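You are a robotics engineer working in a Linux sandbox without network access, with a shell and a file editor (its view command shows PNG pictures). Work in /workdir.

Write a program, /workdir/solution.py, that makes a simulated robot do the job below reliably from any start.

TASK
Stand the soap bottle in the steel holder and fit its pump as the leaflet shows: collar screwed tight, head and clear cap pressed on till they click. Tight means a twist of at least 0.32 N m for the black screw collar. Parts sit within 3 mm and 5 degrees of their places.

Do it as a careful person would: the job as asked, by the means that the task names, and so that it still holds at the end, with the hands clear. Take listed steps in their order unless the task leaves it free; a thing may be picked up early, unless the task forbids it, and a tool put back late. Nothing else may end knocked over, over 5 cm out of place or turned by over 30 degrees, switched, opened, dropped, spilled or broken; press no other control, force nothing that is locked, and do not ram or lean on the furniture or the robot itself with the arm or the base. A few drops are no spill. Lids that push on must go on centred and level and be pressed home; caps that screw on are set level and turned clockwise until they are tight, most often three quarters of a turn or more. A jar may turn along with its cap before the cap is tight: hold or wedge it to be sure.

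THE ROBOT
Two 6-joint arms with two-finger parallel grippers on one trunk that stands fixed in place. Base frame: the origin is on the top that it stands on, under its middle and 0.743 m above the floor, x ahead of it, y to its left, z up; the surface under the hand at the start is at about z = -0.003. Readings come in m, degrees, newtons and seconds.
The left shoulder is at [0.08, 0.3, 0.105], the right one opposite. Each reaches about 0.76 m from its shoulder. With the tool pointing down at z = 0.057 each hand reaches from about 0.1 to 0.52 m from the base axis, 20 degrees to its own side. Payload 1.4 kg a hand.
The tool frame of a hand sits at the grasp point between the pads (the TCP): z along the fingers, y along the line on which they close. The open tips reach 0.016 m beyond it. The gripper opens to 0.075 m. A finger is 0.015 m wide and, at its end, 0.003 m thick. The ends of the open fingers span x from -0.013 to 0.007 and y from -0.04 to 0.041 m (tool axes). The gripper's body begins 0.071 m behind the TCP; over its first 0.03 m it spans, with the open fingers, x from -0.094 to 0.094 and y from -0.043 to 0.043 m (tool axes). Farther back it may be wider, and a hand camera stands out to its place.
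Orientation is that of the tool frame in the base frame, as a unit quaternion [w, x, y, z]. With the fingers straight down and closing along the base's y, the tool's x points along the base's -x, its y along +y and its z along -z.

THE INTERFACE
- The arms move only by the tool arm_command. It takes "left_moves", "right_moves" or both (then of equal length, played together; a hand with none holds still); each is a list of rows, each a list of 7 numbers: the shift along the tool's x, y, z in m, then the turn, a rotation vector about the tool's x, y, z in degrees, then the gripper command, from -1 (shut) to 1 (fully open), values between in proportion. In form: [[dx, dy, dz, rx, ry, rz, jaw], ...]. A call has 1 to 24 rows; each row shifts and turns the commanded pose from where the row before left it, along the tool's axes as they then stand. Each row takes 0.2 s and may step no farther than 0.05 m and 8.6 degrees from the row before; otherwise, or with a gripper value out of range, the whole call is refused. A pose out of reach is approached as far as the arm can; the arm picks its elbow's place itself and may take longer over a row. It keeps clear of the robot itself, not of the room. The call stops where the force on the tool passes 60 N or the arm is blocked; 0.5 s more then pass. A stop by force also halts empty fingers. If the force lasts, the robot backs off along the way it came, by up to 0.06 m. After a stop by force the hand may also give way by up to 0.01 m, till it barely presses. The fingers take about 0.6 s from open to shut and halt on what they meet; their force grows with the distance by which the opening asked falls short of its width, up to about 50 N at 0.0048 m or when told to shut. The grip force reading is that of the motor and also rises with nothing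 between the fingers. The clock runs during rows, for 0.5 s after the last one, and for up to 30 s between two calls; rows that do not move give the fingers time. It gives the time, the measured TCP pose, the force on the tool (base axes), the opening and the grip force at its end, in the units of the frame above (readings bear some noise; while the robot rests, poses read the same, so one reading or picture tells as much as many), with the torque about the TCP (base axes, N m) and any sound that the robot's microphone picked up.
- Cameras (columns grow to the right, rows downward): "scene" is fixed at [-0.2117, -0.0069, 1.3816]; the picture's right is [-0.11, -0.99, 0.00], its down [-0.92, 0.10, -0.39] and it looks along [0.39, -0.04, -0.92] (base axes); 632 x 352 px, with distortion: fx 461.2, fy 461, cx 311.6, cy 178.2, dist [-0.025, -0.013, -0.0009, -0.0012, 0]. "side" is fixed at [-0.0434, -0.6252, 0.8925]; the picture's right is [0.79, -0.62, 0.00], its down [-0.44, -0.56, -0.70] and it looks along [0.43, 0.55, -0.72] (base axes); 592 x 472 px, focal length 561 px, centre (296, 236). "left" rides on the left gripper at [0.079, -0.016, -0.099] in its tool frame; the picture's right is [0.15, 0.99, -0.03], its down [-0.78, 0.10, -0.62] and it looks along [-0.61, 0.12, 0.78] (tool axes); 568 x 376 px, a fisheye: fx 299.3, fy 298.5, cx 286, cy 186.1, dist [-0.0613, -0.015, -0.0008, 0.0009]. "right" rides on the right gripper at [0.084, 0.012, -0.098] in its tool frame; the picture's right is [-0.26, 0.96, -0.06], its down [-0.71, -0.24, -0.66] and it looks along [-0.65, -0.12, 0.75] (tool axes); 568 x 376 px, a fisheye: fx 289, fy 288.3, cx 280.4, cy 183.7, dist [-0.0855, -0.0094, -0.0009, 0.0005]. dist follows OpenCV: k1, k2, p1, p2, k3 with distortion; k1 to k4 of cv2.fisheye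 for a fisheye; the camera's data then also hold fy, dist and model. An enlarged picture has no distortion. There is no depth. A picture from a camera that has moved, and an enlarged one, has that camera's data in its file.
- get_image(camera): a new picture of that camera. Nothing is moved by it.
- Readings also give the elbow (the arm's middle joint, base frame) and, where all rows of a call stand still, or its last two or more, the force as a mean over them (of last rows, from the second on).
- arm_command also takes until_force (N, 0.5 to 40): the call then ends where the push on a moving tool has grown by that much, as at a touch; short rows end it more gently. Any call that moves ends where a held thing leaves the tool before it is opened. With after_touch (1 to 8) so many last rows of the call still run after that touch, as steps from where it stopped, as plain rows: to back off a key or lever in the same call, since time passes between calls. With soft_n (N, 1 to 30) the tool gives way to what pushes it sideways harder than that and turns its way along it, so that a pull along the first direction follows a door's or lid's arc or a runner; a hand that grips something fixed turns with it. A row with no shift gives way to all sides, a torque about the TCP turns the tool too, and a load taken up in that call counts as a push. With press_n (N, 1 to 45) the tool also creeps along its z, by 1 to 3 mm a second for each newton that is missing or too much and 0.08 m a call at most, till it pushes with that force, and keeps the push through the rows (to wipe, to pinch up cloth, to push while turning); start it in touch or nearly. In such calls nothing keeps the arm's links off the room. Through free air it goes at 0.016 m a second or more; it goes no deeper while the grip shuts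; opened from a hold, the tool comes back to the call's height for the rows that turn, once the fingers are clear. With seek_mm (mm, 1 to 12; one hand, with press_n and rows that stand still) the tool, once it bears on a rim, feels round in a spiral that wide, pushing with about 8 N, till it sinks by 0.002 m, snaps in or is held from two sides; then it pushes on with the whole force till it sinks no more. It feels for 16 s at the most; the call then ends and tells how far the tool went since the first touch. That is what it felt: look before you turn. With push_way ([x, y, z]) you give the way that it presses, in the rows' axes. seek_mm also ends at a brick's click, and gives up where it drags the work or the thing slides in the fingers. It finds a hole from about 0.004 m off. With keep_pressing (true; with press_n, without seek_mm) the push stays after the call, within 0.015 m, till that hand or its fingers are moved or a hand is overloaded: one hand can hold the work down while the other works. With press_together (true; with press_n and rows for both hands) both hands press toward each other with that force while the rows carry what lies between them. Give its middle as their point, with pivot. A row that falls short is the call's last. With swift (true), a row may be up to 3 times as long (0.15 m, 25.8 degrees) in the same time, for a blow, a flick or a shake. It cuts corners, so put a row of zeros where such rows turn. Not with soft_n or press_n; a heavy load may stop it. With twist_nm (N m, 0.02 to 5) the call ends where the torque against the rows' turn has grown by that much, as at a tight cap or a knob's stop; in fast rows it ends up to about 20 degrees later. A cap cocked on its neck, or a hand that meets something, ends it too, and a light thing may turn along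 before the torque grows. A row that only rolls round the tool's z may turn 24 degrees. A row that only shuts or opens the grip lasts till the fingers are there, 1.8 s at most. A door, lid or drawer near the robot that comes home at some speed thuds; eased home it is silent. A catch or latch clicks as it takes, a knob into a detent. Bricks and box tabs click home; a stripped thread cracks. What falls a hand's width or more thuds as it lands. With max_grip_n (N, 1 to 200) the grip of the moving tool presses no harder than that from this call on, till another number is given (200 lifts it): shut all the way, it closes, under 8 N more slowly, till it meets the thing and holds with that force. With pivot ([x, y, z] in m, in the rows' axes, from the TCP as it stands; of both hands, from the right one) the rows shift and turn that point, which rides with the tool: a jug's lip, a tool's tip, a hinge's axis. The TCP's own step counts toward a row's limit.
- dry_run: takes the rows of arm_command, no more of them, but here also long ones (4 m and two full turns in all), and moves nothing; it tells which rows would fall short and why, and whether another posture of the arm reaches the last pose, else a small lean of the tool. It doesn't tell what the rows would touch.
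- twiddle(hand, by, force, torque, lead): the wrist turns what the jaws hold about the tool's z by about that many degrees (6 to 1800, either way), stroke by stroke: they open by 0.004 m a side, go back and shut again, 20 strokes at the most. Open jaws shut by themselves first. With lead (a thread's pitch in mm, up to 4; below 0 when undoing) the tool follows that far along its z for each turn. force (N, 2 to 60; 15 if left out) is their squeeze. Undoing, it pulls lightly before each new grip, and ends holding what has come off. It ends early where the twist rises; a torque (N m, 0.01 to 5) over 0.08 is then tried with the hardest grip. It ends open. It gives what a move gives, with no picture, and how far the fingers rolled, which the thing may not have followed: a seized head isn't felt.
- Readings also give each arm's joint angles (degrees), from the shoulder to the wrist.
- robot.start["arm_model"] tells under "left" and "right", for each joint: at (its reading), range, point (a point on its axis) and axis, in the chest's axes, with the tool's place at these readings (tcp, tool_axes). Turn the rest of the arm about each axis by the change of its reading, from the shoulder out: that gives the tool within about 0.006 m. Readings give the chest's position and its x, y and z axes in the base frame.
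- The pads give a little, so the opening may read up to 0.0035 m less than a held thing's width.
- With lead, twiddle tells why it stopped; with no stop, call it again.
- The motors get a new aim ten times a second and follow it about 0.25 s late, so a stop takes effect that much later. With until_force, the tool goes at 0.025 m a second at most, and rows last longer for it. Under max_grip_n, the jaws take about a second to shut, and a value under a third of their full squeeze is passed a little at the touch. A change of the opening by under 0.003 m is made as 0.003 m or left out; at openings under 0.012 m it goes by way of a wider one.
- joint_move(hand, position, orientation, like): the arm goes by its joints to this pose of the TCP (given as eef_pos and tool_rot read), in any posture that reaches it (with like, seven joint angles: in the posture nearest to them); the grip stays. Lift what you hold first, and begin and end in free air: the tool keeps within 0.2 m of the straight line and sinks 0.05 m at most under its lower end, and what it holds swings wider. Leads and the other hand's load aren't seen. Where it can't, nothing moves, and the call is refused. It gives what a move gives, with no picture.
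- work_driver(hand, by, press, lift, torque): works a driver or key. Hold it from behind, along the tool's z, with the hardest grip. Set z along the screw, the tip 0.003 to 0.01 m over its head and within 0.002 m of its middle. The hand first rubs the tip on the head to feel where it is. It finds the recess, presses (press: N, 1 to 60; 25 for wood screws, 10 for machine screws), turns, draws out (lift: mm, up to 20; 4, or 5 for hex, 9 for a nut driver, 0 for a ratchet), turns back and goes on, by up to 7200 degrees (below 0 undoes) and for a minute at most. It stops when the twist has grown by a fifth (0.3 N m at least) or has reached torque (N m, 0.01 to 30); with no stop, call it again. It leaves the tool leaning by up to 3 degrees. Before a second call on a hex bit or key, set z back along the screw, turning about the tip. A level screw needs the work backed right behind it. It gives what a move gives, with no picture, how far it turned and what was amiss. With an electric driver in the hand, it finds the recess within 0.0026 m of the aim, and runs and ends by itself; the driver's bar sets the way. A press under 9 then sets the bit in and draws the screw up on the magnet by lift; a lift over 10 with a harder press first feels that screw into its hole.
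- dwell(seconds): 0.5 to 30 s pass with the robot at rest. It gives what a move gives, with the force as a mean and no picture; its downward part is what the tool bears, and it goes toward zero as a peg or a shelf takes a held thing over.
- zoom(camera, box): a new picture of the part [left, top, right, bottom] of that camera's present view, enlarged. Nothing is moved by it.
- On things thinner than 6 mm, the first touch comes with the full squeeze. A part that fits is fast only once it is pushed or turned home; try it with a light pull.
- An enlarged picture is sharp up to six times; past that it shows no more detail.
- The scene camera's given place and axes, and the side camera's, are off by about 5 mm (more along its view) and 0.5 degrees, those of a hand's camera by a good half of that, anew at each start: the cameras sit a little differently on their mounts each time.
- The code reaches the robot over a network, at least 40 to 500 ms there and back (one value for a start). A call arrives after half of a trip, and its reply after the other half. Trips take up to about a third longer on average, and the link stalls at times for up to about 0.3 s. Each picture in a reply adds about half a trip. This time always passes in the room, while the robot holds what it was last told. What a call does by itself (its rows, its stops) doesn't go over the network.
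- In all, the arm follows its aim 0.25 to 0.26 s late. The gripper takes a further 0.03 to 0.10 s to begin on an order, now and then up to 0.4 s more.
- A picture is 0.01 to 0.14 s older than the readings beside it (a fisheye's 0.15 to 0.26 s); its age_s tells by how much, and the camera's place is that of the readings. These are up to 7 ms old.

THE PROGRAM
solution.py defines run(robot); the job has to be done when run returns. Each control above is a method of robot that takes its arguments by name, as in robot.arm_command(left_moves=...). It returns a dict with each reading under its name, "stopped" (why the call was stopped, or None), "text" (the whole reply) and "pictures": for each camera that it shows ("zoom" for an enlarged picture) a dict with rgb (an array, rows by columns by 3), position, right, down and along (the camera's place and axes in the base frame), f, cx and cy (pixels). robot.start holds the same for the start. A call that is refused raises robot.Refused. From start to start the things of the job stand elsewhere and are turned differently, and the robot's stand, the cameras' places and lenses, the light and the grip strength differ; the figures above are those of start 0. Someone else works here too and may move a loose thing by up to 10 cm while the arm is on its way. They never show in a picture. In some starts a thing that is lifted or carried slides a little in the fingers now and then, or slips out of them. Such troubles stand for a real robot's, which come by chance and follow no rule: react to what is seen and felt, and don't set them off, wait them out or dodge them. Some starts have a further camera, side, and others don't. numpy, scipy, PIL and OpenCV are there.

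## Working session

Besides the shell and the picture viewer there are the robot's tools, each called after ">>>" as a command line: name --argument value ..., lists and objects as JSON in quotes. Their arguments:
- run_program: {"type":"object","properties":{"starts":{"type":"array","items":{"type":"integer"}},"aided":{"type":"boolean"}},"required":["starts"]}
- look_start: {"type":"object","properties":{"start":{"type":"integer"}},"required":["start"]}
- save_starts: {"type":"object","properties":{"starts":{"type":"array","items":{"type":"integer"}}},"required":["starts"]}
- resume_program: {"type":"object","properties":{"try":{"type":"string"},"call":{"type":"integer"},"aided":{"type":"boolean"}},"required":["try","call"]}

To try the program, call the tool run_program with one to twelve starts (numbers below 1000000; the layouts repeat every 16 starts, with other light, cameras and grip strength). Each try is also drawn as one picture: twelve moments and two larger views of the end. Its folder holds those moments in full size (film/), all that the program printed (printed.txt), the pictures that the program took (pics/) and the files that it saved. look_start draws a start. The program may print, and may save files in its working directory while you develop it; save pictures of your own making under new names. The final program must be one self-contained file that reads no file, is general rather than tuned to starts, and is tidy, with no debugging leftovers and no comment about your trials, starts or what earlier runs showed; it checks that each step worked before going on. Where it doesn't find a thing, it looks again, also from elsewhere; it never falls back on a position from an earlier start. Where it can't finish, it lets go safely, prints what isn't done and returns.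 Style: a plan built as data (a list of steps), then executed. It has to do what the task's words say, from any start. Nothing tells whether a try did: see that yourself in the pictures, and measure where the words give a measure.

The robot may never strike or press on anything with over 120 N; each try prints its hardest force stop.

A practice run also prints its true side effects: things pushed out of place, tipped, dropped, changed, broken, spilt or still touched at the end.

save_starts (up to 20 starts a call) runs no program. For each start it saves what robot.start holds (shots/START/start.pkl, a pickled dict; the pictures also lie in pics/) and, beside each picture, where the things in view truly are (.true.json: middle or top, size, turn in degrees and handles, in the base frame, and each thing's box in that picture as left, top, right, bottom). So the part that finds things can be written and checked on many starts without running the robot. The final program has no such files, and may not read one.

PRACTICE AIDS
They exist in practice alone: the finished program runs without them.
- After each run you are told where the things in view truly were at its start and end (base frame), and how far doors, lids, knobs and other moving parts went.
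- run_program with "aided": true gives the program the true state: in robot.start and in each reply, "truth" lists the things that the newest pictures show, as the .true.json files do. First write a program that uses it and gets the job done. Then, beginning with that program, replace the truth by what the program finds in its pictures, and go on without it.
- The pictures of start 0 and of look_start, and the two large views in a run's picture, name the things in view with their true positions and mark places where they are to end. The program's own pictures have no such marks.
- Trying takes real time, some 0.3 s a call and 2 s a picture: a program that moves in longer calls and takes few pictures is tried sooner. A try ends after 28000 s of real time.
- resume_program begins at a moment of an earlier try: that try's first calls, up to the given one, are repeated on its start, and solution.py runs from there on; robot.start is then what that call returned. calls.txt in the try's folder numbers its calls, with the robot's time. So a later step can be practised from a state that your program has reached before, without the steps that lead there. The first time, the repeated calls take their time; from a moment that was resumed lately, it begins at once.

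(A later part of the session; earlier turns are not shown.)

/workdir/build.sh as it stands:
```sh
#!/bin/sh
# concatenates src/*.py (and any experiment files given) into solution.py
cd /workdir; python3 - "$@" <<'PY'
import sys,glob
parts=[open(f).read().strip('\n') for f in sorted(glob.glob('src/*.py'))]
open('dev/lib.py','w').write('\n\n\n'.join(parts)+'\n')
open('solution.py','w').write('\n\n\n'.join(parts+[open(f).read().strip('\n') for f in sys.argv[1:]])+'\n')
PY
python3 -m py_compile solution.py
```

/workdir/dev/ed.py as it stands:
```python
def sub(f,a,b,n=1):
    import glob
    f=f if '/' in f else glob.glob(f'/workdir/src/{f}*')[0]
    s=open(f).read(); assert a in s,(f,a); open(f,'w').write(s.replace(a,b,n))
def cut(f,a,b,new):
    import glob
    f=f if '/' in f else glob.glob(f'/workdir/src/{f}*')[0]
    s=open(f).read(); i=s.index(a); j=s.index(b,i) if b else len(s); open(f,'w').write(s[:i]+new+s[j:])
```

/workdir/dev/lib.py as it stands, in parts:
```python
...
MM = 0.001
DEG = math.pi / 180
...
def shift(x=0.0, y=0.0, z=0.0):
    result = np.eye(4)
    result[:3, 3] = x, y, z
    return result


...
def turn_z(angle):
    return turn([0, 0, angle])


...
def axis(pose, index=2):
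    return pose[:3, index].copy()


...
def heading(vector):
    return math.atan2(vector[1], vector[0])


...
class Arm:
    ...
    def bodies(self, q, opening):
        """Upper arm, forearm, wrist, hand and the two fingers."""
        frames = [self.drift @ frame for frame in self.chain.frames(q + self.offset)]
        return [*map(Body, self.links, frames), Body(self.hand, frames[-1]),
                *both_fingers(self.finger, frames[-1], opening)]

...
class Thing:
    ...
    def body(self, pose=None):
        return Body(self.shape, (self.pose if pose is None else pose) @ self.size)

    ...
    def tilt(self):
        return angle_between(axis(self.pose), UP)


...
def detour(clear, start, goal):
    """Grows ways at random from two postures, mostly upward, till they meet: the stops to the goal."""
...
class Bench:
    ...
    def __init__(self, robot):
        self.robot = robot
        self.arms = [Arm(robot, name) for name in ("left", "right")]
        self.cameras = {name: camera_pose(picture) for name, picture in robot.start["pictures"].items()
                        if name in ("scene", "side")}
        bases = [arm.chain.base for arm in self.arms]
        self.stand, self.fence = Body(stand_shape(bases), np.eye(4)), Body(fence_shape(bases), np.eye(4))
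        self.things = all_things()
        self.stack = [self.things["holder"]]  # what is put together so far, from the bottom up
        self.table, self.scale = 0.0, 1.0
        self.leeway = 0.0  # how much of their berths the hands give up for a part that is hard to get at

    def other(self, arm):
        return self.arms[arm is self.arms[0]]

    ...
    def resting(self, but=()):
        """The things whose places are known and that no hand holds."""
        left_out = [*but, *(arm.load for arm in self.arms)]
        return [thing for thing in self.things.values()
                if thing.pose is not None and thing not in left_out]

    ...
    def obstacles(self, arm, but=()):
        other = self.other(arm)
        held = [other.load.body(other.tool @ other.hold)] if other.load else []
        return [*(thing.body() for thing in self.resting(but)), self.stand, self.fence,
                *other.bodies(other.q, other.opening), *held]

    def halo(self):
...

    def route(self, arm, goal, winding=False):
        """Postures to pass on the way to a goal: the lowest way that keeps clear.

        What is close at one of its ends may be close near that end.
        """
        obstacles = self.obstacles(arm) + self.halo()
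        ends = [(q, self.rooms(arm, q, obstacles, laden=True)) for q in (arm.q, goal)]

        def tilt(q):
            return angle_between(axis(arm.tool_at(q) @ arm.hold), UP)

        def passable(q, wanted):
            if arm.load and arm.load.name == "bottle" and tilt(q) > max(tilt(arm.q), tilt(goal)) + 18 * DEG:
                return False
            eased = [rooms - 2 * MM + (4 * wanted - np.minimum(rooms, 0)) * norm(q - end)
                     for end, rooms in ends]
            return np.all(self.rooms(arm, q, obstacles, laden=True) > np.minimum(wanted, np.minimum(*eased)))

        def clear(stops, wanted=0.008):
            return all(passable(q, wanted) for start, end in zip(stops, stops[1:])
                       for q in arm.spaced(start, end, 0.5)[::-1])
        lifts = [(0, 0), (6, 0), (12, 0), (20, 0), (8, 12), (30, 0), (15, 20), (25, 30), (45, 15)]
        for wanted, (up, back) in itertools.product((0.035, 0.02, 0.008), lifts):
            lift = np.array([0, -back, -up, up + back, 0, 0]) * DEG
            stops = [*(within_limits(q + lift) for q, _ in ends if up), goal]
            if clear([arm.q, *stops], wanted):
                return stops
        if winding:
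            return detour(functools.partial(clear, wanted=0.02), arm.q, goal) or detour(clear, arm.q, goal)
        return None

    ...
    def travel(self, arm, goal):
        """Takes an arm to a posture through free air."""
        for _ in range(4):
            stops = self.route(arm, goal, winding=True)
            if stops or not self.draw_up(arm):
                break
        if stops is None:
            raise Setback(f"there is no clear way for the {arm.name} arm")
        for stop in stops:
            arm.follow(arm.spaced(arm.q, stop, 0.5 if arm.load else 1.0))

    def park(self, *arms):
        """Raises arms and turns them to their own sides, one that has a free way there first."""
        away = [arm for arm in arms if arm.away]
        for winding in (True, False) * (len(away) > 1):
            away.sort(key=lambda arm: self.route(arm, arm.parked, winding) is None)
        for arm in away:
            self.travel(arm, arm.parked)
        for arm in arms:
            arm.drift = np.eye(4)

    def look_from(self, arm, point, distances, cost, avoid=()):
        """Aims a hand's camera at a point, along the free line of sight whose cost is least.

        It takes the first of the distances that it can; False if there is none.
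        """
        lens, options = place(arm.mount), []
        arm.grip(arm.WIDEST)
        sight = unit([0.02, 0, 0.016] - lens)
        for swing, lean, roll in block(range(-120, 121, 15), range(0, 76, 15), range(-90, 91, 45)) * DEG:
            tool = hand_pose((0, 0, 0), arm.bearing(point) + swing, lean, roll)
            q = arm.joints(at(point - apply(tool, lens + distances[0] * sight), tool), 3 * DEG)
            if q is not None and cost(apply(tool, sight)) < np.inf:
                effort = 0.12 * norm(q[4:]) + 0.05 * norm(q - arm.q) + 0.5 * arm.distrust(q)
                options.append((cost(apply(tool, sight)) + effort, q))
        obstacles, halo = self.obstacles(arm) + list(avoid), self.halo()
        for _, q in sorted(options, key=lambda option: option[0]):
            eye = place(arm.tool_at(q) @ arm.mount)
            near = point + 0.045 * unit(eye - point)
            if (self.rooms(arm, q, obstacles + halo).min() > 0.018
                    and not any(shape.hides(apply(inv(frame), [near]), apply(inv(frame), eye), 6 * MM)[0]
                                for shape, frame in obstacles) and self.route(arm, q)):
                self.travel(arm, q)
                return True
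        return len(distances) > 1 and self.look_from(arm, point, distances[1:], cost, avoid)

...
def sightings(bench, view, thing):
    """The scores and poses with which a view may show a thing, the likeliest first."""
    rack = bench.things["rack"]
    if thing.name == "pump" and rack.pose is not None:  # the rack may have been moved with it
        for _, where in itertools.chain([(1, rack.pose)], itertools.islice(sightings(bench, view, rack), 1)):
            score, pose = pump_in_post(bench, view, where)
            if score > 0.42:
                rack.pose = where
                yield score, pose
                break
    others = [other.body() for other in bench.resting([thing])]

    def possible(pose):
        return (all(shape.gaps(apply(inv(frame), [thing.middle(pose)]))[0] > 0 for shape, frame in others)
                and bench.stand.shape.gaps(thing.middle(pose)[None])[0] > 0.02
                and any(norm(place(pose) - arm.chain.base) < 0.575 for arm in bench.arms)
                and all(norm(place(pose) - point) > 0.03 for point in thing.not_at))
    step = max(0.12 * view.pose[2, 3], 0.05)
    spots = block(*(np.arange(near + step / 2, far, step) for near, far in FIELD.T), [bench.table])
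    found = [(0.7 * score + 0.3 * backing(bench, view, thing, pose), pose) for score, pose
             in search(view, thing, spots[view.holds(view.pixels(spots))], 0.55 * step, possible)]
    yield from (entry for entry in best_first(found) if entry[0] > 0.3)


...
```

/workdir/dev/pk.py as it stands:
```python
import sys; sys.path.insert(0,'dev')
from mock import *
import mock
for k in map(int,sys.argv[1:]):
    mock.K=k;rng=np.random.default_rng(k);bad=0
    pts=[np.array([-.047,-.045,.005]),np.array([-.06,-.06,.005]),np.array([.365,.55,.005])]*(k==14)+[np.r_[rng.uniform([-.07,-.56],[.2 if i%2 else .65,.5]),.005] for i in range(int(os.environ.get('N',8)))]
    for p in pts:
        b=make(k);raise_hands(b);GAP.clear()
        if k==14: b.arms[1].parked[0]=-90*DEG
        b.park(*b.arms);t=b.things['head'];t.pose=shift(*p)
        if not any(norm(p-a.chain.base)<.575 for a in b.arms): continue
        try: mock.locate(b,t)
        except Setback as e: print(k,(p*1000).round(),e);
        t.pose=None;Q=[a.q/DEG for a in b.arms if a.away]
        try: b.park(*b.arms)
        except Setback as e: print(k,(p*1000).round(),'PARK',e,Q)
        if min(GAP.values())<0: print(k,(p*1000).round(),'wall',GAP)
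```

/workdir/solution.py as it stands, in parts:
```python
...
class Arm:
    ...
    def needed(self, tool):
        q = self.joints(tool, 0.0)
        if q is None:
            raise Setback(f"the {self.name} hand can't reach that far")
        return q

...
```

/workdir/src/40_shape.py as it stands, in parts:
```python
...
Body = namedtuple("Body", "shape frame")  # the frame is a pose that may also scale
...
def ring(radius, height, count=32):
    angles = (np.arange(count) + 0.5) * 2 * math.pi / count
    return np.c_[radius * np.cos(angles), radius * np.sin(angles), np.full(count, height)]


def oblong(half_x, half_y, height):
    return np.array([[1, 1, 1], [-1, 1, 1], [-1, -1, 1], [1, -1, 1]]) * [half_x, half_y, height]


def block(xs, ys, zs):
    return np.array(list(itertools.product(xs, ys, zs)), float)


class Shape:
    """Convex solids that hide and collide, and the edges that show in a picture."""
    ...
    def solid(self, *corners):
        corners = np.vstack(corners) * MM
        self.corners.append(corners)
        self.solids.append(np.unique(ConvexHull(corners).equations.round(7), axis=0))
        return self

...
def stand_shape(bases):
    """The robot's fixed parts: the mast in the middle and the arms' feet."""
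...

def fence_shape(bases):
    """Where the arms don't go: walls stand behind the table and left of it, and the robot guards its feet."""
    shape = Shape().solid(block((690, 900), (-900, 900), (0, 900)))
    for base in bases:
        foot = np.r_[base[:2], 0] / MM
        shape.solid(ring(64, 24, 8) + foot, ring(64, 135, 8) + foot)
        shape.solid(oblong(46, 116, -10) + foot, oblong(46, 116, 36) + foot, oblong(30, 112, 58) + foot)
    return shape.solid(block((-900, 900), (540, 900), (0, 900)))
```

```bash
cd /workdir && python3 - <<'EOF'
import sys; sys.path.insert(0,'dev')
from ed import *
sub('70','''    def route(self, arm, goal, winding=False):
        """Postures to pass on the way to a goal: the lowest way that keeps clear.
''','''    def route(self, arm, origin, goal, winding=False):
        """Postures to pass on the way from one to another: the lowest way that keeps clear.
''')
sub('70','for q in (arm.q, goal)]','for q in (origin, goal)]')
sub('70','max(tilt(arm.q), tilt(goal))','max(tilt(origin), tilt(goal))')
sub('70','if clear([arm.q, *stops], wanted):','if clear([origin, *stops], wanted):')
sub('70','wanted=0.02), arm.q, goal) or detour(clear, arm.q, goal)','wanted=0.02), origin, goal) or detour(clear, origin, goal)')
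sub('70','self.route(arm, goal, winding=True)','self.route(arm, arm.q, goal, winding=True)')
sub('70','self.route(arm, arm.parked, winding) is None','self.route(arm, arm.q, arm.parked, winding) is None')
sub('70','''                                for shape, frame in obstacles) and self.route(arm, q)):
''','''                                for shape, frame in obstacles)
                    and self.route(arm, arm.q, q) and self.route(arm, q, arm.parked)):
''')
sub('70','''        return [*(thing.body() for thing in self.resting(but)), self.stand, self.fence,
                *other.bodies(other.q, other.opening), *held]
''','''        return [*(thing.body() for thing in self.resting(but)), self.stand, self.guards, *self.walls(),
                *other.bodies(other.q, other.opening), *held]

    def walls(self):
        """They stand behind the table and left of it; a leaflet that stands askew has one behind it."""
        frames = [shift(0.69), turn_z(90 * DEG) @ shift(0.54)]
        frames += [thing.pose @ turn_z(90 * DEG) @ shift(0.24) for thing in self.resting()
                   if thing.name == "leaflet" and abs(heading(axis(thing.pose, 1))) > 18 * DEG]
        return [Body(self.wall, frame) for frame in frames]
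''')
sub('70','''        self.stand, self.fence = Body(stand_shape(bases), np.eye(4)), Body(fence_shape(bases), np.eye(4))
''','''        self.stand, self.guards = Body(stand_shape(bases), np.eye(4)), Body(guards_shape(bases), np.eye(4))
        self.wall = Shape().solid(block((0, 300), (-1200, 1200), (0, 900)))
''')
cut('40','def fence_shape',None,'''def guards_shape(bases):
    """The room round its feet that the robot keeps its arms out of."""
    shape = Shape()
    for base in bases:
        foot = np.r_[base[:2], 0] / MM
        shape.solid(ring(64, 24, 8) + foot, ring(64, 135, 8) + foot)
        shape.solid(oblong(46, 116, -10) + foot, oblong(46, 116, 36) + foot, oblong(30, 112, 58) + foot)
    return shape
''')
sub('75','others = [other.body() for other in bench.resting([thing])]','others = [other.body() for other in bench.resting([thing])] + bench.walls()')
EOF
grep -n "route(\|fence" src/*.py dev/dbg.py dev/mock.py; sed -n 1,110p src/40_shape.py; grep -h -B3 -A3 OOR runs/065_start{120,137,152}/log.txt | cut -c1-260
```

```text
src/70_bench.py:115:    def route(self, arm, origin, goal, winding=False):
src/70_bench.py:158:            stops = self.route(arm, arm.q, goal, winding=True)
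src/70_bench.py:170:            away.sort(key=lambda arm: self.route(arm, arm.q, arm.parked, winding) is None)
src/70_bench.py:197:                    and self.route(arm, arm.q, q) and self.route(arm, q, arm.parked)):
src/88_fitting.py:213:        if bench.route(helper, helper.needed(before), winding=True):
# ---------------------------------------------------------------- shapes (measures in mm)

Body = namedtuple("Body", "shape frame")  # the frame is a pose that may also scale
POST = np.array([-34.0, 43.5, 108.7])  # the top of the post on its board
LEAFLET_FACE = turn_x(54.3 * DEG)


def ring(radius, height, count=32):
    angles = (np.arange(count) + 0.5) * 2 * math.pi / count
    return np.c_[radius * np.cos(angles), radius * np.sin(angles), np.full(count, height)]


def oblong(half_x, half_y, height):
    return np.array([[1, 1, 1], [-1, 1, 1], [-1, -1, 1], [1, -1, 1]]) * [half_x, half_y, height]


def block(xs, ys, zs):
    return np.array(list(itertools.product(xs, ys, zs)), float)


class Shape:
    """Convex solids that hide and collide, and the edges that show in a picture."""

    def __init__(self, opaque=True, berth=0.0):
        """The berth is the extra room that the shape wants round it when it moves."""
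        self.opaque, self.berth = opaque, berth * MM
        self.points, self.tangents = np.zeros((0, 3)), np.zeros((0, 3))
        self.walls, self.solids, self.corners = [], [], []

    def solid(self, *corners):
        corners = np.vstack(corners) * MM
        self.corners.append(corners)
        self.solids.append(np.unique(ConvexHull(corners).equations.round(7), axis=0))
        return self

    def edge(self, points, tangents):
        self.points = np.vstack([self.points, points * MM])
        self.tangents = np.vstack([self.tangents, unit(tangents + 0 * points)])
        return self

    def line(self, start, end, count):
        way = np.subtract(end, start)
        return self.edge(start + np.outer((np.arange(count) + 0.5) / count, way), way)

    def loop(self, corners, count):
        for start, end in zip(corners, np.roll(corners, 1, axis=0)):
            self.line(start, end, count)
        return self

    def circle(self, radius, height):
        points = ring(radius, height, 48 if radius > 6 else 24)
        return self.edge(points, np.cross(UP, points))

    def lathe(self, *profile):
        """A convex turned body through (radius, height) pairs."""
        for point in profile:
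            self.circle(*point)
        self.walls += [np.array(pair) * MM for pair in zip(profile, profile[1:])
                       if abs(pair[1][1] - pair[0][1]) > 3]
        return self.solid(*[ring(*point) for point in profile])

    def outline(self, eye):
        """Points and tangents of all edges, with the outlines of round walls as an eye sees them."""
        points, tangents = [self.points], [self.tangents]
        distance = math.hypot(*eye[:2])
        for wall, side in itertools.product(self.walls, (1, -1)):
            if distance > 1.2 * wall[0, 0]:
                angle = heading(eye) + side * math.acos(wall[0, 0] / distance)
                start, end = wall[:, [0, 0, 1]] * [math.cos(angle), math.sin(angle), 1]
                count = 14 if norm(end - start) > 12 * MM else 6
                points.append(start + np.outer((np.arange(count) + 0.5) / count, end - start))
                tangents.append(np.tile(unit(end - start), (count, 1)))
        return np.vstack(points), np.vstack(tangents)

    def hides(self, points, eye, margin):
        """Which points lie behind a solid grown by the margin; a clear one hides only its own back."""
        hidden = np.zeros(len(points), bool)
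        for planes in self.solids:
            here = points @ planes[:, :3].T + planes[:, 3] - margin
            there = planes[:, :3] @ eye + planes[:, 3] - margin
            cut = here / (here - there + 1e-15)
            enters = np.where(here > 0, np.where(there > 0, 2, cut), 0).max(axis=1)
            leaves = np.where((here <= 0) & (there > 0), cut, 1).min(axis=1)
            hidden |= (enters < leaves) & (self.opaque or np.abs(here.max(axis=1)) < 0.4 * MM)
        return hidden

    def middle(self):
        corners = np.vstack(self.corners)
        return (corners.min(axis=0) + corners.max(axis=0)) / 2

    def radius(self):
        return norm(np.vstack(self.corners) - self.middle, axis=1).max()

    def skin(self):
        """Points spread over the surface, corners first."""
        shares = np.array([(a, b, 12 - a - b) for a in range(13) for b in range(13 - a)]) / 12
        points = np.vstack(self.corners + [(shares @ corners[ConvexHull(corners).simplices])
                                           .reshape(-1, 3) for corners in self.corners])
        kept, spacing = [], 7 * MM + 1.2 * self.berth
        while len(points):
            kept.append(points[0])
            points = points[norm(points - points[0], axis=1) > spacing]
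        return np.array(kept)

    def gaps(self, points):
        """About how far each point lies outside the solids."""
        return np.min([(points @ planes[:, :3].T + planes[:, 3]).max(axis=1)
  recog 664 head #58 [0.84 0.73 0.79] sup 11.5 False [ 149. -252.   11.] t70 h-177
 plan head right LAYOVER 90 q [ 55. -25.  59.  59.  -4. -39.] lean 6
  meas 674 head #59 sc [0.78]  at [ 149.  -251.1    7.6] t71 hold [-4.4 -0.4 56.4]
   OOR ["right hand out of reach, approached as far as the arm can: row 4 (row 4: the arm would meet the robot's body; short by 0.004 m and 0.0 degrees)"] 5 (array([-57., -32.,  -4.,  83.,   0.,  -0.]), array([ 55., -29.,  50.,  71.,  -4., -39.]))
SETBACK 675 Setback in the step 'set the head on the pump': the right arm: out of reach. ['set_on', 'fetch', 'pick', 'line', 'follow', 'play']
 stood down 687
  recog 691 holder #60 [0.66 0.66] sup 13.2 True [265. -49.  70.] t0 h47
--
  recog 723 head #63 [0.84 0.75 0.82] sup 11.9 False [ 151. -250.   10.] t70 h-177
 plan head right LAYOVER 90 q [ 52. -28.  60.  58.  -3. -42.] lean 2
  meas 733 head #64 sc [0.7]  at [ 149.3 -250.7    8.1] t70 hold [ 1.   3.4 58.7]
   OOR ["right hand out of reach, approached as far as the arm can: row 5 (row 5: the arm would meet the robot's body; short by 0.006 m and 0.0 degrees)"] 6 (array([-56., -32.,  -3.,  83.,   1.,  -0.]), array([ 52., -31.,  51.,  70.,  -3., -42.]))
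SETBACK 734 Setback in the step 'set the head on the pump': the right arm: out of reach. ['set_on', 'fetch', 'pick', 'line', 'follow', 'play']
 stood down 744
  recog 748 holder #65 [0.64 0.67] sup 12.9 True [265. -49.  69.] t0 h30
--
  recog 585 head #58 [0.81 0.8  0.78] sup 11.6 True [ 151. -316.   18.] t0 h41
 plan head right direct q [-41. -13.  55.  64.   9.  27.] lean 17
  meas 594 head #59 sc [0.82]  at [ 144.  -316.1   16.2] t1 hold [-11.1  -7.8  53.6]
   OOR ["right hand out of reach, approached as far as the arm can: row 4 (row 4: the arm would meet the robot's body; short by 0.005 m and 0.0 degrees)"] 5 (array([-39., -32.,  -4.,  83.,  -1.,   1.]), array([-41., -18.,  47.,  76.,   9.,  27.]))
SETBACK 595 Setback in the step 'set the head on the pump': the right arm: out of reach. ['set_on', 'fetch', 'pick', 'line', 'follow', 'play']
 stood down 604
  recog 608 holder #60 [0.56 0.6 ] sup 9.9 True [ 286. -125.   74.] t1 h-42
--
  recog 625 head #61 [0.78 0.82] sup 9.6 True [ 152. -317.   17.] t0 h31
 plan head right direct q [-41. -13.  55.  64.   9.  27.] lean 17
  meas 634 head #62 sc [0.82]  at [ 143.9 -316.1   16.2] t0 hold [-11.3  -6.8  52.1]
   OOR ["right hand out of reach, approached as far as the arm can: row 2 (row 2: the arm would meet the robot's body; short by 0.005 m and 0.0 degrees)"] 5 (array([-40., -32.,  -4.,  83.,  -0.,  -0.]), array([-41., -17.,  47.,  76.,   9.,  27.]))
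SETBACK 635 Setback in the step 'set the head on the pump': the right arm: out of reach. ['set_on', 'fetch', 'pick', 'line', 'follow', 'play']
 stood down 644
  recog 648 holder #63 [0.55 0.61] sup 9.8 True [ 285. -125.   74.] t1 h-41
--
 plan head right LAYOVER 90 q [ 65.  -9.  55.  60. -11. -29.] lean 20
  meas 603 head #58 sc [0.69]  at [ 145.5 -250.5    8. ] t71 hold [-17.    1.5  52.7]
  meas 605 head #59 sc [0.71]  at [ 145.9 -250.     7.3] t71 hold [-7.4 -0.7 26.9]
   OOR ["right hand out of reach, approached as far as the arm can: row 3 (row 3: the arm would meet the robot's body; short by 0.005 m and 0.0 degrees)"] 4 (array([-53., -32.,  -4.,  83.,  -1.,   1.]), array([ 65., -15.,  48.,  73., -11., -29.]))
SETBACK 606 Setback in the step 'set the head on the pump': the right arm: out of reach. ['set_on', 'fetch', 'pick', 'line', 'follow', 'play']
 stood down 618
  recog 622 holder #60 [0.61 0.63] sup 11.6 True [266. -49.  67.] t0 h29
--
  recog 656 head #63 [0.57 0.5  0.53] sup 5.2 False [ 146. -257.    8.] t71 h-175
 plan head right LAYOVER 90 q [ 60. -20.  59.  59.  -8. -36.] lean 11
  meas 666 head #64 sc [0.72]  at [ 146.6 -251.7    8. ] t71 hold [-13.7  -3.5  52.9]
   OOR ["right hand out of reach, approached as far as the arm can: row 1 (row 1: the arm would meet the robot's body; short by 0.006 m and 1.0 degrees)"] 5 (array([-57., -32.,  -4.,  83.,   2.,  -1.]), array([ 60., -25.,  51.,  71.,  -8., -36.]))
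SETBACK 667 Setback in the step 'set the head on the pump': the right arm: out of reach. ['set_on', 'fetch', 'pick', 'line', 'follow', 'play']
 stood down 678
  recog 682 holder #65 [0.63 0.62] sup 11.6 True [266. -49.  68.] t1 h34
```

```bash
cd /workdir && python3 - <<'EOF'
import sys; sys.path.insert(0,'dev')
from ed import *
sub('88','bench.route(helper, helper.needed(before), winding=True)','bench.route(helper, helper.q, helper.needed(before), winding=True)')
EOF
./build.sh; awk 'length>110' solution.py; N=0 python3 dev/pk.py 14; cat src/88_fitting.py; wc -l /tmp/b0 /tmp/b1
```

```text
# ---------------------------------------------------------------- putting the parts together

TIP = np.array([7, 0, 16]) * MM  # the corner of the fingers that leads when the hand leans
TIGHT = 0.46  # N m by which the twist is made to grow; the collar needs 0.32
PRESS = 48  # N, the hardest push on a part that is to click
HOLD = 28  # N, the push that keeps the holder from turning
THREAD_LEAN = 14 * DEG  # with this lean the wrist stays over the collar while the hand turns


def misfit(bench, part, height):
    """How far a part is beside and above its place at a height, its tilt, and its spin off square."""
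    square = seat_pose(bench, part, height, 0)
    off = place(part.pose) - place(square)
    spin = wrap(heading(axis(inv(square) @ part.pose, 0)), 90 * DEG) * (part.seat.period == 90)
    return norm(off[:2]), off[2], part.tilt, spin


def watch(bench, arm, point, tools):
    """Brings the other hand's camera to bear on a point at which an arm works: the arms that see it."""
    helper = bench.other(arm)
    own = heading(point - place(arm.tool @ arm.mount))

    def cost(sight):
        return (abs(angle_between(sight, -UP) - 65 * DEG)
                + 0.5 * abs(abs(wrap(heading(sight) - own)) - 90 * DEG))
    swept = [body for tool in tools for body in arm.bodies(arm.needed(tool), arm.WIDEST)]
    return [arm, helper] if bench.look_from(helper, point, (0.24, 0.3, 0.37, 0.19), cost, swept) else [arm]


def line_up(bench, arms, part, height, within):
    """Brings a held part onto its base's axis at a height, upright and square."""
    arm = arms[0]
    for _ in range(5):
        beside, above, tilt, spin = misfit(bench, part, height)
        if beside < within and abs(above) < 2.5 * MM and max(tilt, abs(spin)) < 1.5 * DEG:
            return
        goal = at(place(seat_pose(bench, part, height, 0)),
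                  turn_z(-spin) @ align(axis(part.pose), UP) @ part.pose) @ inv(arm.hold)
        if norm(place(goal) - place(arm.tool)) > 3 * MM or max(tilt, abs(spin)) > 3 * DEG:
            arm.line(goal)
        arm.settle(goal, place(arm.hold), 0.5 * within, 6)
        measure(bench, arms, part, 2, bench.stack)
    if misfit(bench, part, height)[0] > 2 * within:
        raise Setback(f"the {part.name} can't be lined up")


def lower(bench, arms, part):
    """Lowers a lined-up part till it rests; where it catches, it is lifted and lined up anew."""
    arm, seat = arms[0], part.seat
    for _ in range(8):
        before = misfit(bench, part, seat.rest)[1]
        arm.line(shift(z=-before) @ arm.tool, 2 * MM, free=False)
        arm.push(place(arm.tool @ arm.hold), 3)
        measure(bench, arms, part, 2, bench.stack)
        beside, above, *_ = misfit(bench, part, seat.rest)
        if above < 2 * MM and beside < 3 * MM:
            return
        if above > before - MM or beside > 2.5 * MM:
            arm.line(shift(z=-misfit(bench, part, seat.stops[-1])[1]) @ arm.tool)
            measure(bench, arms, part, 2, bench.stack)
            line_up(bench, arms, part, seat.stops[-1], MM)
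    raise Setback(f"the {part.name} doesn't go in")


def square_up(bench, arms, part):
    """Twists a gripped part in its seat till it is square with the bottle, which may turn along at first."""
    arm = arms[0]
    for _ in range(4):
        measure(bench, arms, part, 2, bench.stack)
        spin = misfit(bench, part, 0)[3]
        if abs(spin) < 1.8 * DEG:
            break
        arm.line(about(place(part.pose), turn_z(-spin)) @ arm.tool, free=False)


def confirm(bench, arms, part, low, high):
    """Looks whether a part sits straight, between two heights; if so, it is part of the stack."""
    below = [thing for thing in bench.stack if thing is not part]
    measure(bench, arms, part, 3, below)
    beside, above, tilt, spin = misfit(bench, part, low)
    askew = 0 if part.stuck else max(tilt, abs(spin))
    if beside > 2.6 * MM or not -1.5 < above / MM < high - low + 1.5 or askew > 4.7 * DEG:
        raise Setback(f"the {part.name} sits {beside / MM:.1f} mm aside, {above / MM:.1f} mm high "
                      f"and {max(tilt, abs(spin)) / DEG:.0f} degrees off")
    part.pose = at(place(part.pose), align(axis(part.pose), UP) @ part.pose)
    bench.stack = [*below, part]
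    bench.park(*bench.arms)


def onlookers(bench, point):
    """Brings both hands' cameras to bear on a point: the arms that see it."""
    arms = [arm for other in bench.arms for arm in watch(bench, other, point, [])[1:]]
    if not arms:
        raise Setback("no hand can look at the bottle")
    return arms


def bring(bench, arm, part):
    """Carries a part to above its seat, if it can be so that the other hand sees it too: the arms that do."""
    arms, lift = [], (part.seat.stops[0] - part.seat.rest) * MM * bench.scale
    for _, low in itertools.islice(distinct(ways_to_seat(bench, arm, part, arm.hold, 2 * DEG), 99, 25), 4):
        bench.travel(arm, arm.needed(shift(z=lift) @ low))
        arms = watch(bench, arm, bench.stack[-1].top, [low])
        if len(arms) == 2:
            break
    if not arms:
        raise Setback(f"the {part.name} can't be seated as it is held")
    return arms


def set_on(bench, part):
    """Fetches a part, lowers it into its seat under the eyes of both hands, and lets it go there."""
    seat = part.seat
    locate(bench, part)
    if misfit(bench, part, seat.rest)[0] < 6 * MM:  # it is there already, and may sit as it should
        try:
            return confirm(bench, onlookers(bench, part.middle()), part, seat.home, seat.rest)
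        except Setback:
            if part.stuck:
                raise
    arm = fetch(bench, part)
    arms = bring(bench, arm, part)
    measure(bench, arms, part, 4, bench.stack)
    for height in seat.stops:
        line_up(bench, arms, part, height, (3 if height == seat.stops[0] else 1) * MM)
    lower(bench, arms, part)
    if not part.clicked:
        part.stuck = seat.push > 10
        arm.push(place(part.pose), seat.push)
    arm.relax()
    if part.clicked:
        arm.hold = inv(arm.tool) @ shift(z=-misfit(bench, part, seat.home)[1]) @ part.pose
    if part.stuck and seat.period == 90:
        square_up(bench, arms, part)
    let_go(arm, min((seat.stops[0] - seat.rest) * MM, 0.04))
    return confirm(bench, arms, part, seat.home, seat.rest)


def press_on(bench, part):
    """Presses on the top of a part with the fingertips till it clicks."""
    if part.clicked:
        return
    gap = 0.5 * part.width - 5 * MM
    for arm in bench.nearest_first(part.top):
        options = [(0, hand_pose(part.top, arm.bearing(part.top) + swing * DEG, lean * DEG) @ shift(*-TIP))
                   for swing in range(-60, 61, 20) for lean in range(6, 40, 3)]
        _, tool = next(choices(bench, arm, options, 0.025, gap, [part, bench.stack[-2]], push=PRESS), NO_WAY)
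        if tool is not None:
            break
    else:
        raise Setback(f"no hand can reach the top of the {part.name}")
    bench.travel(arm, arm.needed(shift(z=0.025) @ tool))
    arms = watch(bench, arm, part.middle(), [tool])
    arm.grip(gap)
    for height in (8 * MM, 3 * MM):
        measure(bench, arms, part, 2, bench.stack[:-1])
        tool = shift(*part.top + height * UP - apply(tool, TIP)) @ tool
        arm.line(tool)
    arm.settle(tool, TIP)
    arm.line(shift(z=-3 * MM) @ tool, free=False)
    part.clicked = arm.push(part.top, PRESS)
    arm.relax()
    arm.line(shift(z=0.015) @ tool)
    part.pose = shift(z=-misfit(bench, part, part.seat.home)[1]) @ part.pose
    confirm(bench, arms, part, part.seat.home, part.seat.home - (not part.clicked))


def thread_arc(bench, arm, collar, avoid):
    """The longest run of headings, clockwise, through which a hand can turn the collar."""
    obstacles = bench.obstacles(arm, bench.stack) + avoid
    point, opening = collar.on_axis(collar.grip.heights[0]), collar.width + CLEARANCE

    def usable(facing):
        low, high = (arm.joints(pads_at(point + up * UP, facing, THREAD_LEAN), 3 * DEG)
                     for up in (-0.01, 0.01))
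        return low is not None and high is not None and bench.room(arm, low, obstacles, opening) > 0.012
    facings = arm.bearing(point) + np.arange(90, -91, -6) * DEG
    return max((list(run) for good, run in itertools.groupby(facings, usable) if good), key=len, default=[])


def braces(bench, arm):
    """Ways to press the holder down with shut fingers whose edge lies against a corner of the bottle.

    For each: about the twist that it can take, the tool pose, and the pose from which it is approached.
    """
    edges = {-90: [(7, 0, 16), (7, 0, -30)], 90: [(-5, 0, 16), (-48, 0, -30)]}
    for side, skew in itertools.product(range(0, 360, 90), np.array([3, 13, 24, 35, 46]) * DEG):
        frame = bench.stack[1].body().frame @ turn_z(side * DEG + skew)
        corner = apply(turn_z(-skew), [-18.6, 18.6, 0])
        tip = np.array([math.sqrt(45 ** 2 - (corner[1] + 10) ** 2), corner[1] + 4.3, 23.5])
        for (roll, (front, back)), lean in itertools.product(edges.items(), (50, 58, 66)):
            tool = hand_pose(UP, 0, lean * DEG, roll * DEG)
            facing = heading(axis(frame, 0)) - heading(apply(tool, front) - apply(tool, back))
            tool = at(apply(frame, tip * MM), turn_z(facing) @ tool) @ shift(*np.multiply(front, -MM))
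            before = shift(*0.02 * UP + 0.015 * axis(frame, 1)) @ tool
            if (arm.joints(before) is not None
                    and any(choices(bench, arm, [(0, tool)], 0.025, 0, bench.stack))):
                q = arm.joints(tool)
                force = min(0.8 * arm.strength(q, apply(tool, TIP * UP)), HOLD) / (1 + 0.3 * arm.distrust(q))
                yield 0.4 * force * (tip[0] - corner[0] + 30) * MM, tool, before


def plan_screwing(bench, collar):
    """The arm that turns, its run of headings, and the other hand's poses on and over the holder."""
    found = []
    for arm, helper in itertools.permutations(bench.arms):
        for twist, tool, before in braces(bench, helper):
            arc = thread_arc(bench, arm, collar, helper.bodies(helper.needed(tool), 0))
            if len(arc) > 7:
                found.append((len(arc) * min(twist, 0.8) ** 4, arm, arc, tool, before))
    for _, arm, arc, tool, before in best_first(found):
        helper = bench.other(arm)
        if bench.route(helper, helper.q, helper.needed(before), winding=True):
            return arm, arc, tool, before
    raise Setback("the hands can't get at the collar and the holder together")


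def stroke(arm, centre, angle, readings):
    """Turns what the hand grips clockwise by up to an angle, ever more gently; True if it is tight.

    The twist is counted from the usual one among the readings, which is mostly the joints' friction.
    """
    start, turned, strained = arm.tool, 0.0, []
    usual, twist = min(np.median(readings), 0.25), 0.0
    while turned < angle and twist < TIGHT:
        step = np.clip((TIGHT + usual - readings[-1]) / 0.055, 2, 9 if turned else 5) * DEG
        arm.follow([arm.needed(about(centre, turn_z(-turned - step * share)) @ start) for share in (0.5, 1)],
                   free=False)
        turned, twist = turned + step, arm.torque[2] - usual
        readings.append(arm.torque[2])
        strained += [twist] * int(twist > 0.2)
        if len(strained) > 10:
            if np.median(strained[-5:]) < 0.35:
                raise Setback("the holder turns along with the collar")
            return True
    return twist >= TIGHT


def screw_tight(bench, collar):
    """Turns the collar till two strokes running find it tight; the other hand holds the holder down."""
    for arm in bench.arms:
        arm.grip(0)
    arm, arc, on_holder, over_holder = plan_screwing(bench, collar)
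    helper = bench.other(arm)

    def on_collar(facing):
        return pads_at(collar.on_axis(collar.grip.heights[0]), facing, THREAD_LEAN)
    bench.travel(helper, helper.needed(over_holder))
    point = bench.stack[0].top
    helper.drift = correct(bench.view(helper, point, 0.06, bench.stack), bench.stack, point) @ helper.drift
    helper.line(shift(z=3 * MM) @ on_holder)
    helper.settle(shift(z=3 * MM) @ on_holder, TIP, 1.5 * MM, 4)
    helper.line(shift(z=-3 * MM) @ on_holder, free=False)
    helper.push(apply(helper.tool, TIP * UP), HOLD)
    arm.grip(collar.width + CLEARANCE)
    bench.travel(arm, arm.needed(arm.above(on_collar(np.median(arc)), 0.045)))
    measure(bench, [arm], collar, 1, bench.stack[:-1])
    arm.line(on_collar(np.median(arc)))
    readings, tight = [0.12], 0
    for _ in range(int(2000 * DEG / (arc[0] - arc[-1]))):
        here = np.argmin(np.abs(wrap(np.array(arc) - heading(axis(arm.tool)))))
        arm.follow([arm.needed(on_collar(facing)) for facing in arc[here::-1]])
        measure(bench, [arm], collar, 1, bench.stack[:-1])
        arm.settle(on_collar(arc[0]), PADS, MM, 5)
        arm.grip(0)
        tight = tight + 1 if stroke(arm, collar.middle(), arc[0] - arc[-1] - 6 * DEG, readings) else 0
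        arm.relax()
        arm.grip(collar.width + CLEARANCE)
        if tight == 2:
            break
    arm.rise(0.045)
    helper.relax()
    helper.line(over_holder)
    if tight < 2:
        raise Setback("the collar turns without getting tight")
    confirm(bench, [arm], collar, collar.seat.home, collar.seat.home)
  27 /tmp/b0
  27 /tmp/b1
  54 total
```

```bash
cd /workdir && sleep 500; wc -l /tmp/b0 /tmp/b1; grep -n "SETBACK\|!!\| plan " runs/065_start124/log.txt | cut -c1-220; grep -h -B4 -A2 '!!.*60' runs/065_start{125,131}/log.txt | cut -c1-240
```

```text
  137 /tmp/b0
  142 /tmp/b1
  279 total
16: plan bottle left direct q [-34.   1.  26.  53.  -4.  21.] lean 11
32: plan pump left direct q [ -5. -17.  31.  47.   1.   2.] lean 29
48: plan collar right direct q [14. -4. 44. 27.  2. -1.] lean 22
88: plan head right direct q [ 48.  12.  26.  48. -22.  82.] lean 23
100:   !! [891.1, 551] None snap
108: plan cap left direct q [-45.  56. -38.  47. -39.  55.] lean 45
112:SETBACK 590 Setback in the step 'set the clear cap on the collar': something is in the way of the left hand. ['set_on', 'fetch', 'pick', 'settle']
117: plan cap left direct q [-46.  58. -44.  53. -36.  56.] lean 42
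121:SETBACK 624 Setback in the step 'set the clear cap on the collar': something is in the way of the left hand. ['set_on', 'fetch', 'pick', 'settle']
128: plan cap right LAYOVER 90 q [ 22.  21.  13.  46.  13. -49.] lean 15
132:SETBACK 668 Setback in the step 'set the clear cap on the collar': something is in the way of the right hand. ['set_on', 'fetch', 'pick', 'settle']
137: plan cap right LAYOVER 90 q [ 27.  31.  -0.  59.   2. -45.] lean 0
144: plan cap right direct q [-3. 10. 40. 57. 27. 54.] lean 29
171:   !! [1444.9, 854] None snap
  meas 545 head #55 sc [0.7  0.58] [0.55 0.61] side 1.5 z 44.0 tilt 0.4 spin 1.0 P105.96 hold [-0.8 -0.   7.4]
  meas 553 head #56 sc [0.72 0.61] [0.55 0.6 ] side 0.3 z 43.2 tilt 0.2 spin 0.3 P106.01 hold [-0.7 -0.   7.2]
  push 555 3  F [-0.5 -0.6  1.3]
  meas 557 head #57 sc [0.72 0.51] [0.56 0.62] side 0.2 z 39.3 tilt 0.6 spin 0.3 P106.05 hold [-0.7 -0.   7.2]
   !! [943.2, 567] stopped in row 3 (right hand): the force on the tool passed its limit at 60 N (the readings are from after the stop); the commanded pose is now the measured one snap
  push 567 48 click F [-0.9 -0.7  5.5]
  meas 571 head #58 sc [0.72 0.61] [0.58 0.63] side 0.1 z 28.8 tilt 1.3 spin 0.2 P106.21 hold [-0.5  0.1  6.9]
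--
  meas 639 head #66 sc [0.77 0.63] [0.58 0.64] side 1.0 z 44.3 tilt 0.4 spin -0.8 P104.85 hold [0.5 0.1 8.8]
  meas 647 head #67 sc [0.8  0.63] [0.58 0.66] side 1.0 z 43.1 tilt 0.1 spin -0.6 P104.81 hold [0.6 0.1 8.7]
  push 649 3  F [5.3 4.1 6.9]
  meas 651 head #68 sc [0.79 0.58] [0.59 0.67] side 0.1 z 39.2 tilt 0.2 spin -0.5 P104.64 hold [0.5 0.1 8.8]
   !! [1029.5, 661] stopped in row 3 (right hand): the force on the tool passed its limit at 60 N (the readings are from after the stop); the commanded pose is now the measured one snap
  push 661 48 click F [-1.1 -1.   1.2]
  meas 665 head #69 sc [0.81 0.67] [0.56 0.65] side 0.2 z 28.7 tilt 0.7 spin 0.4 P104.60 hold [0.5 0.1 7.9]
```

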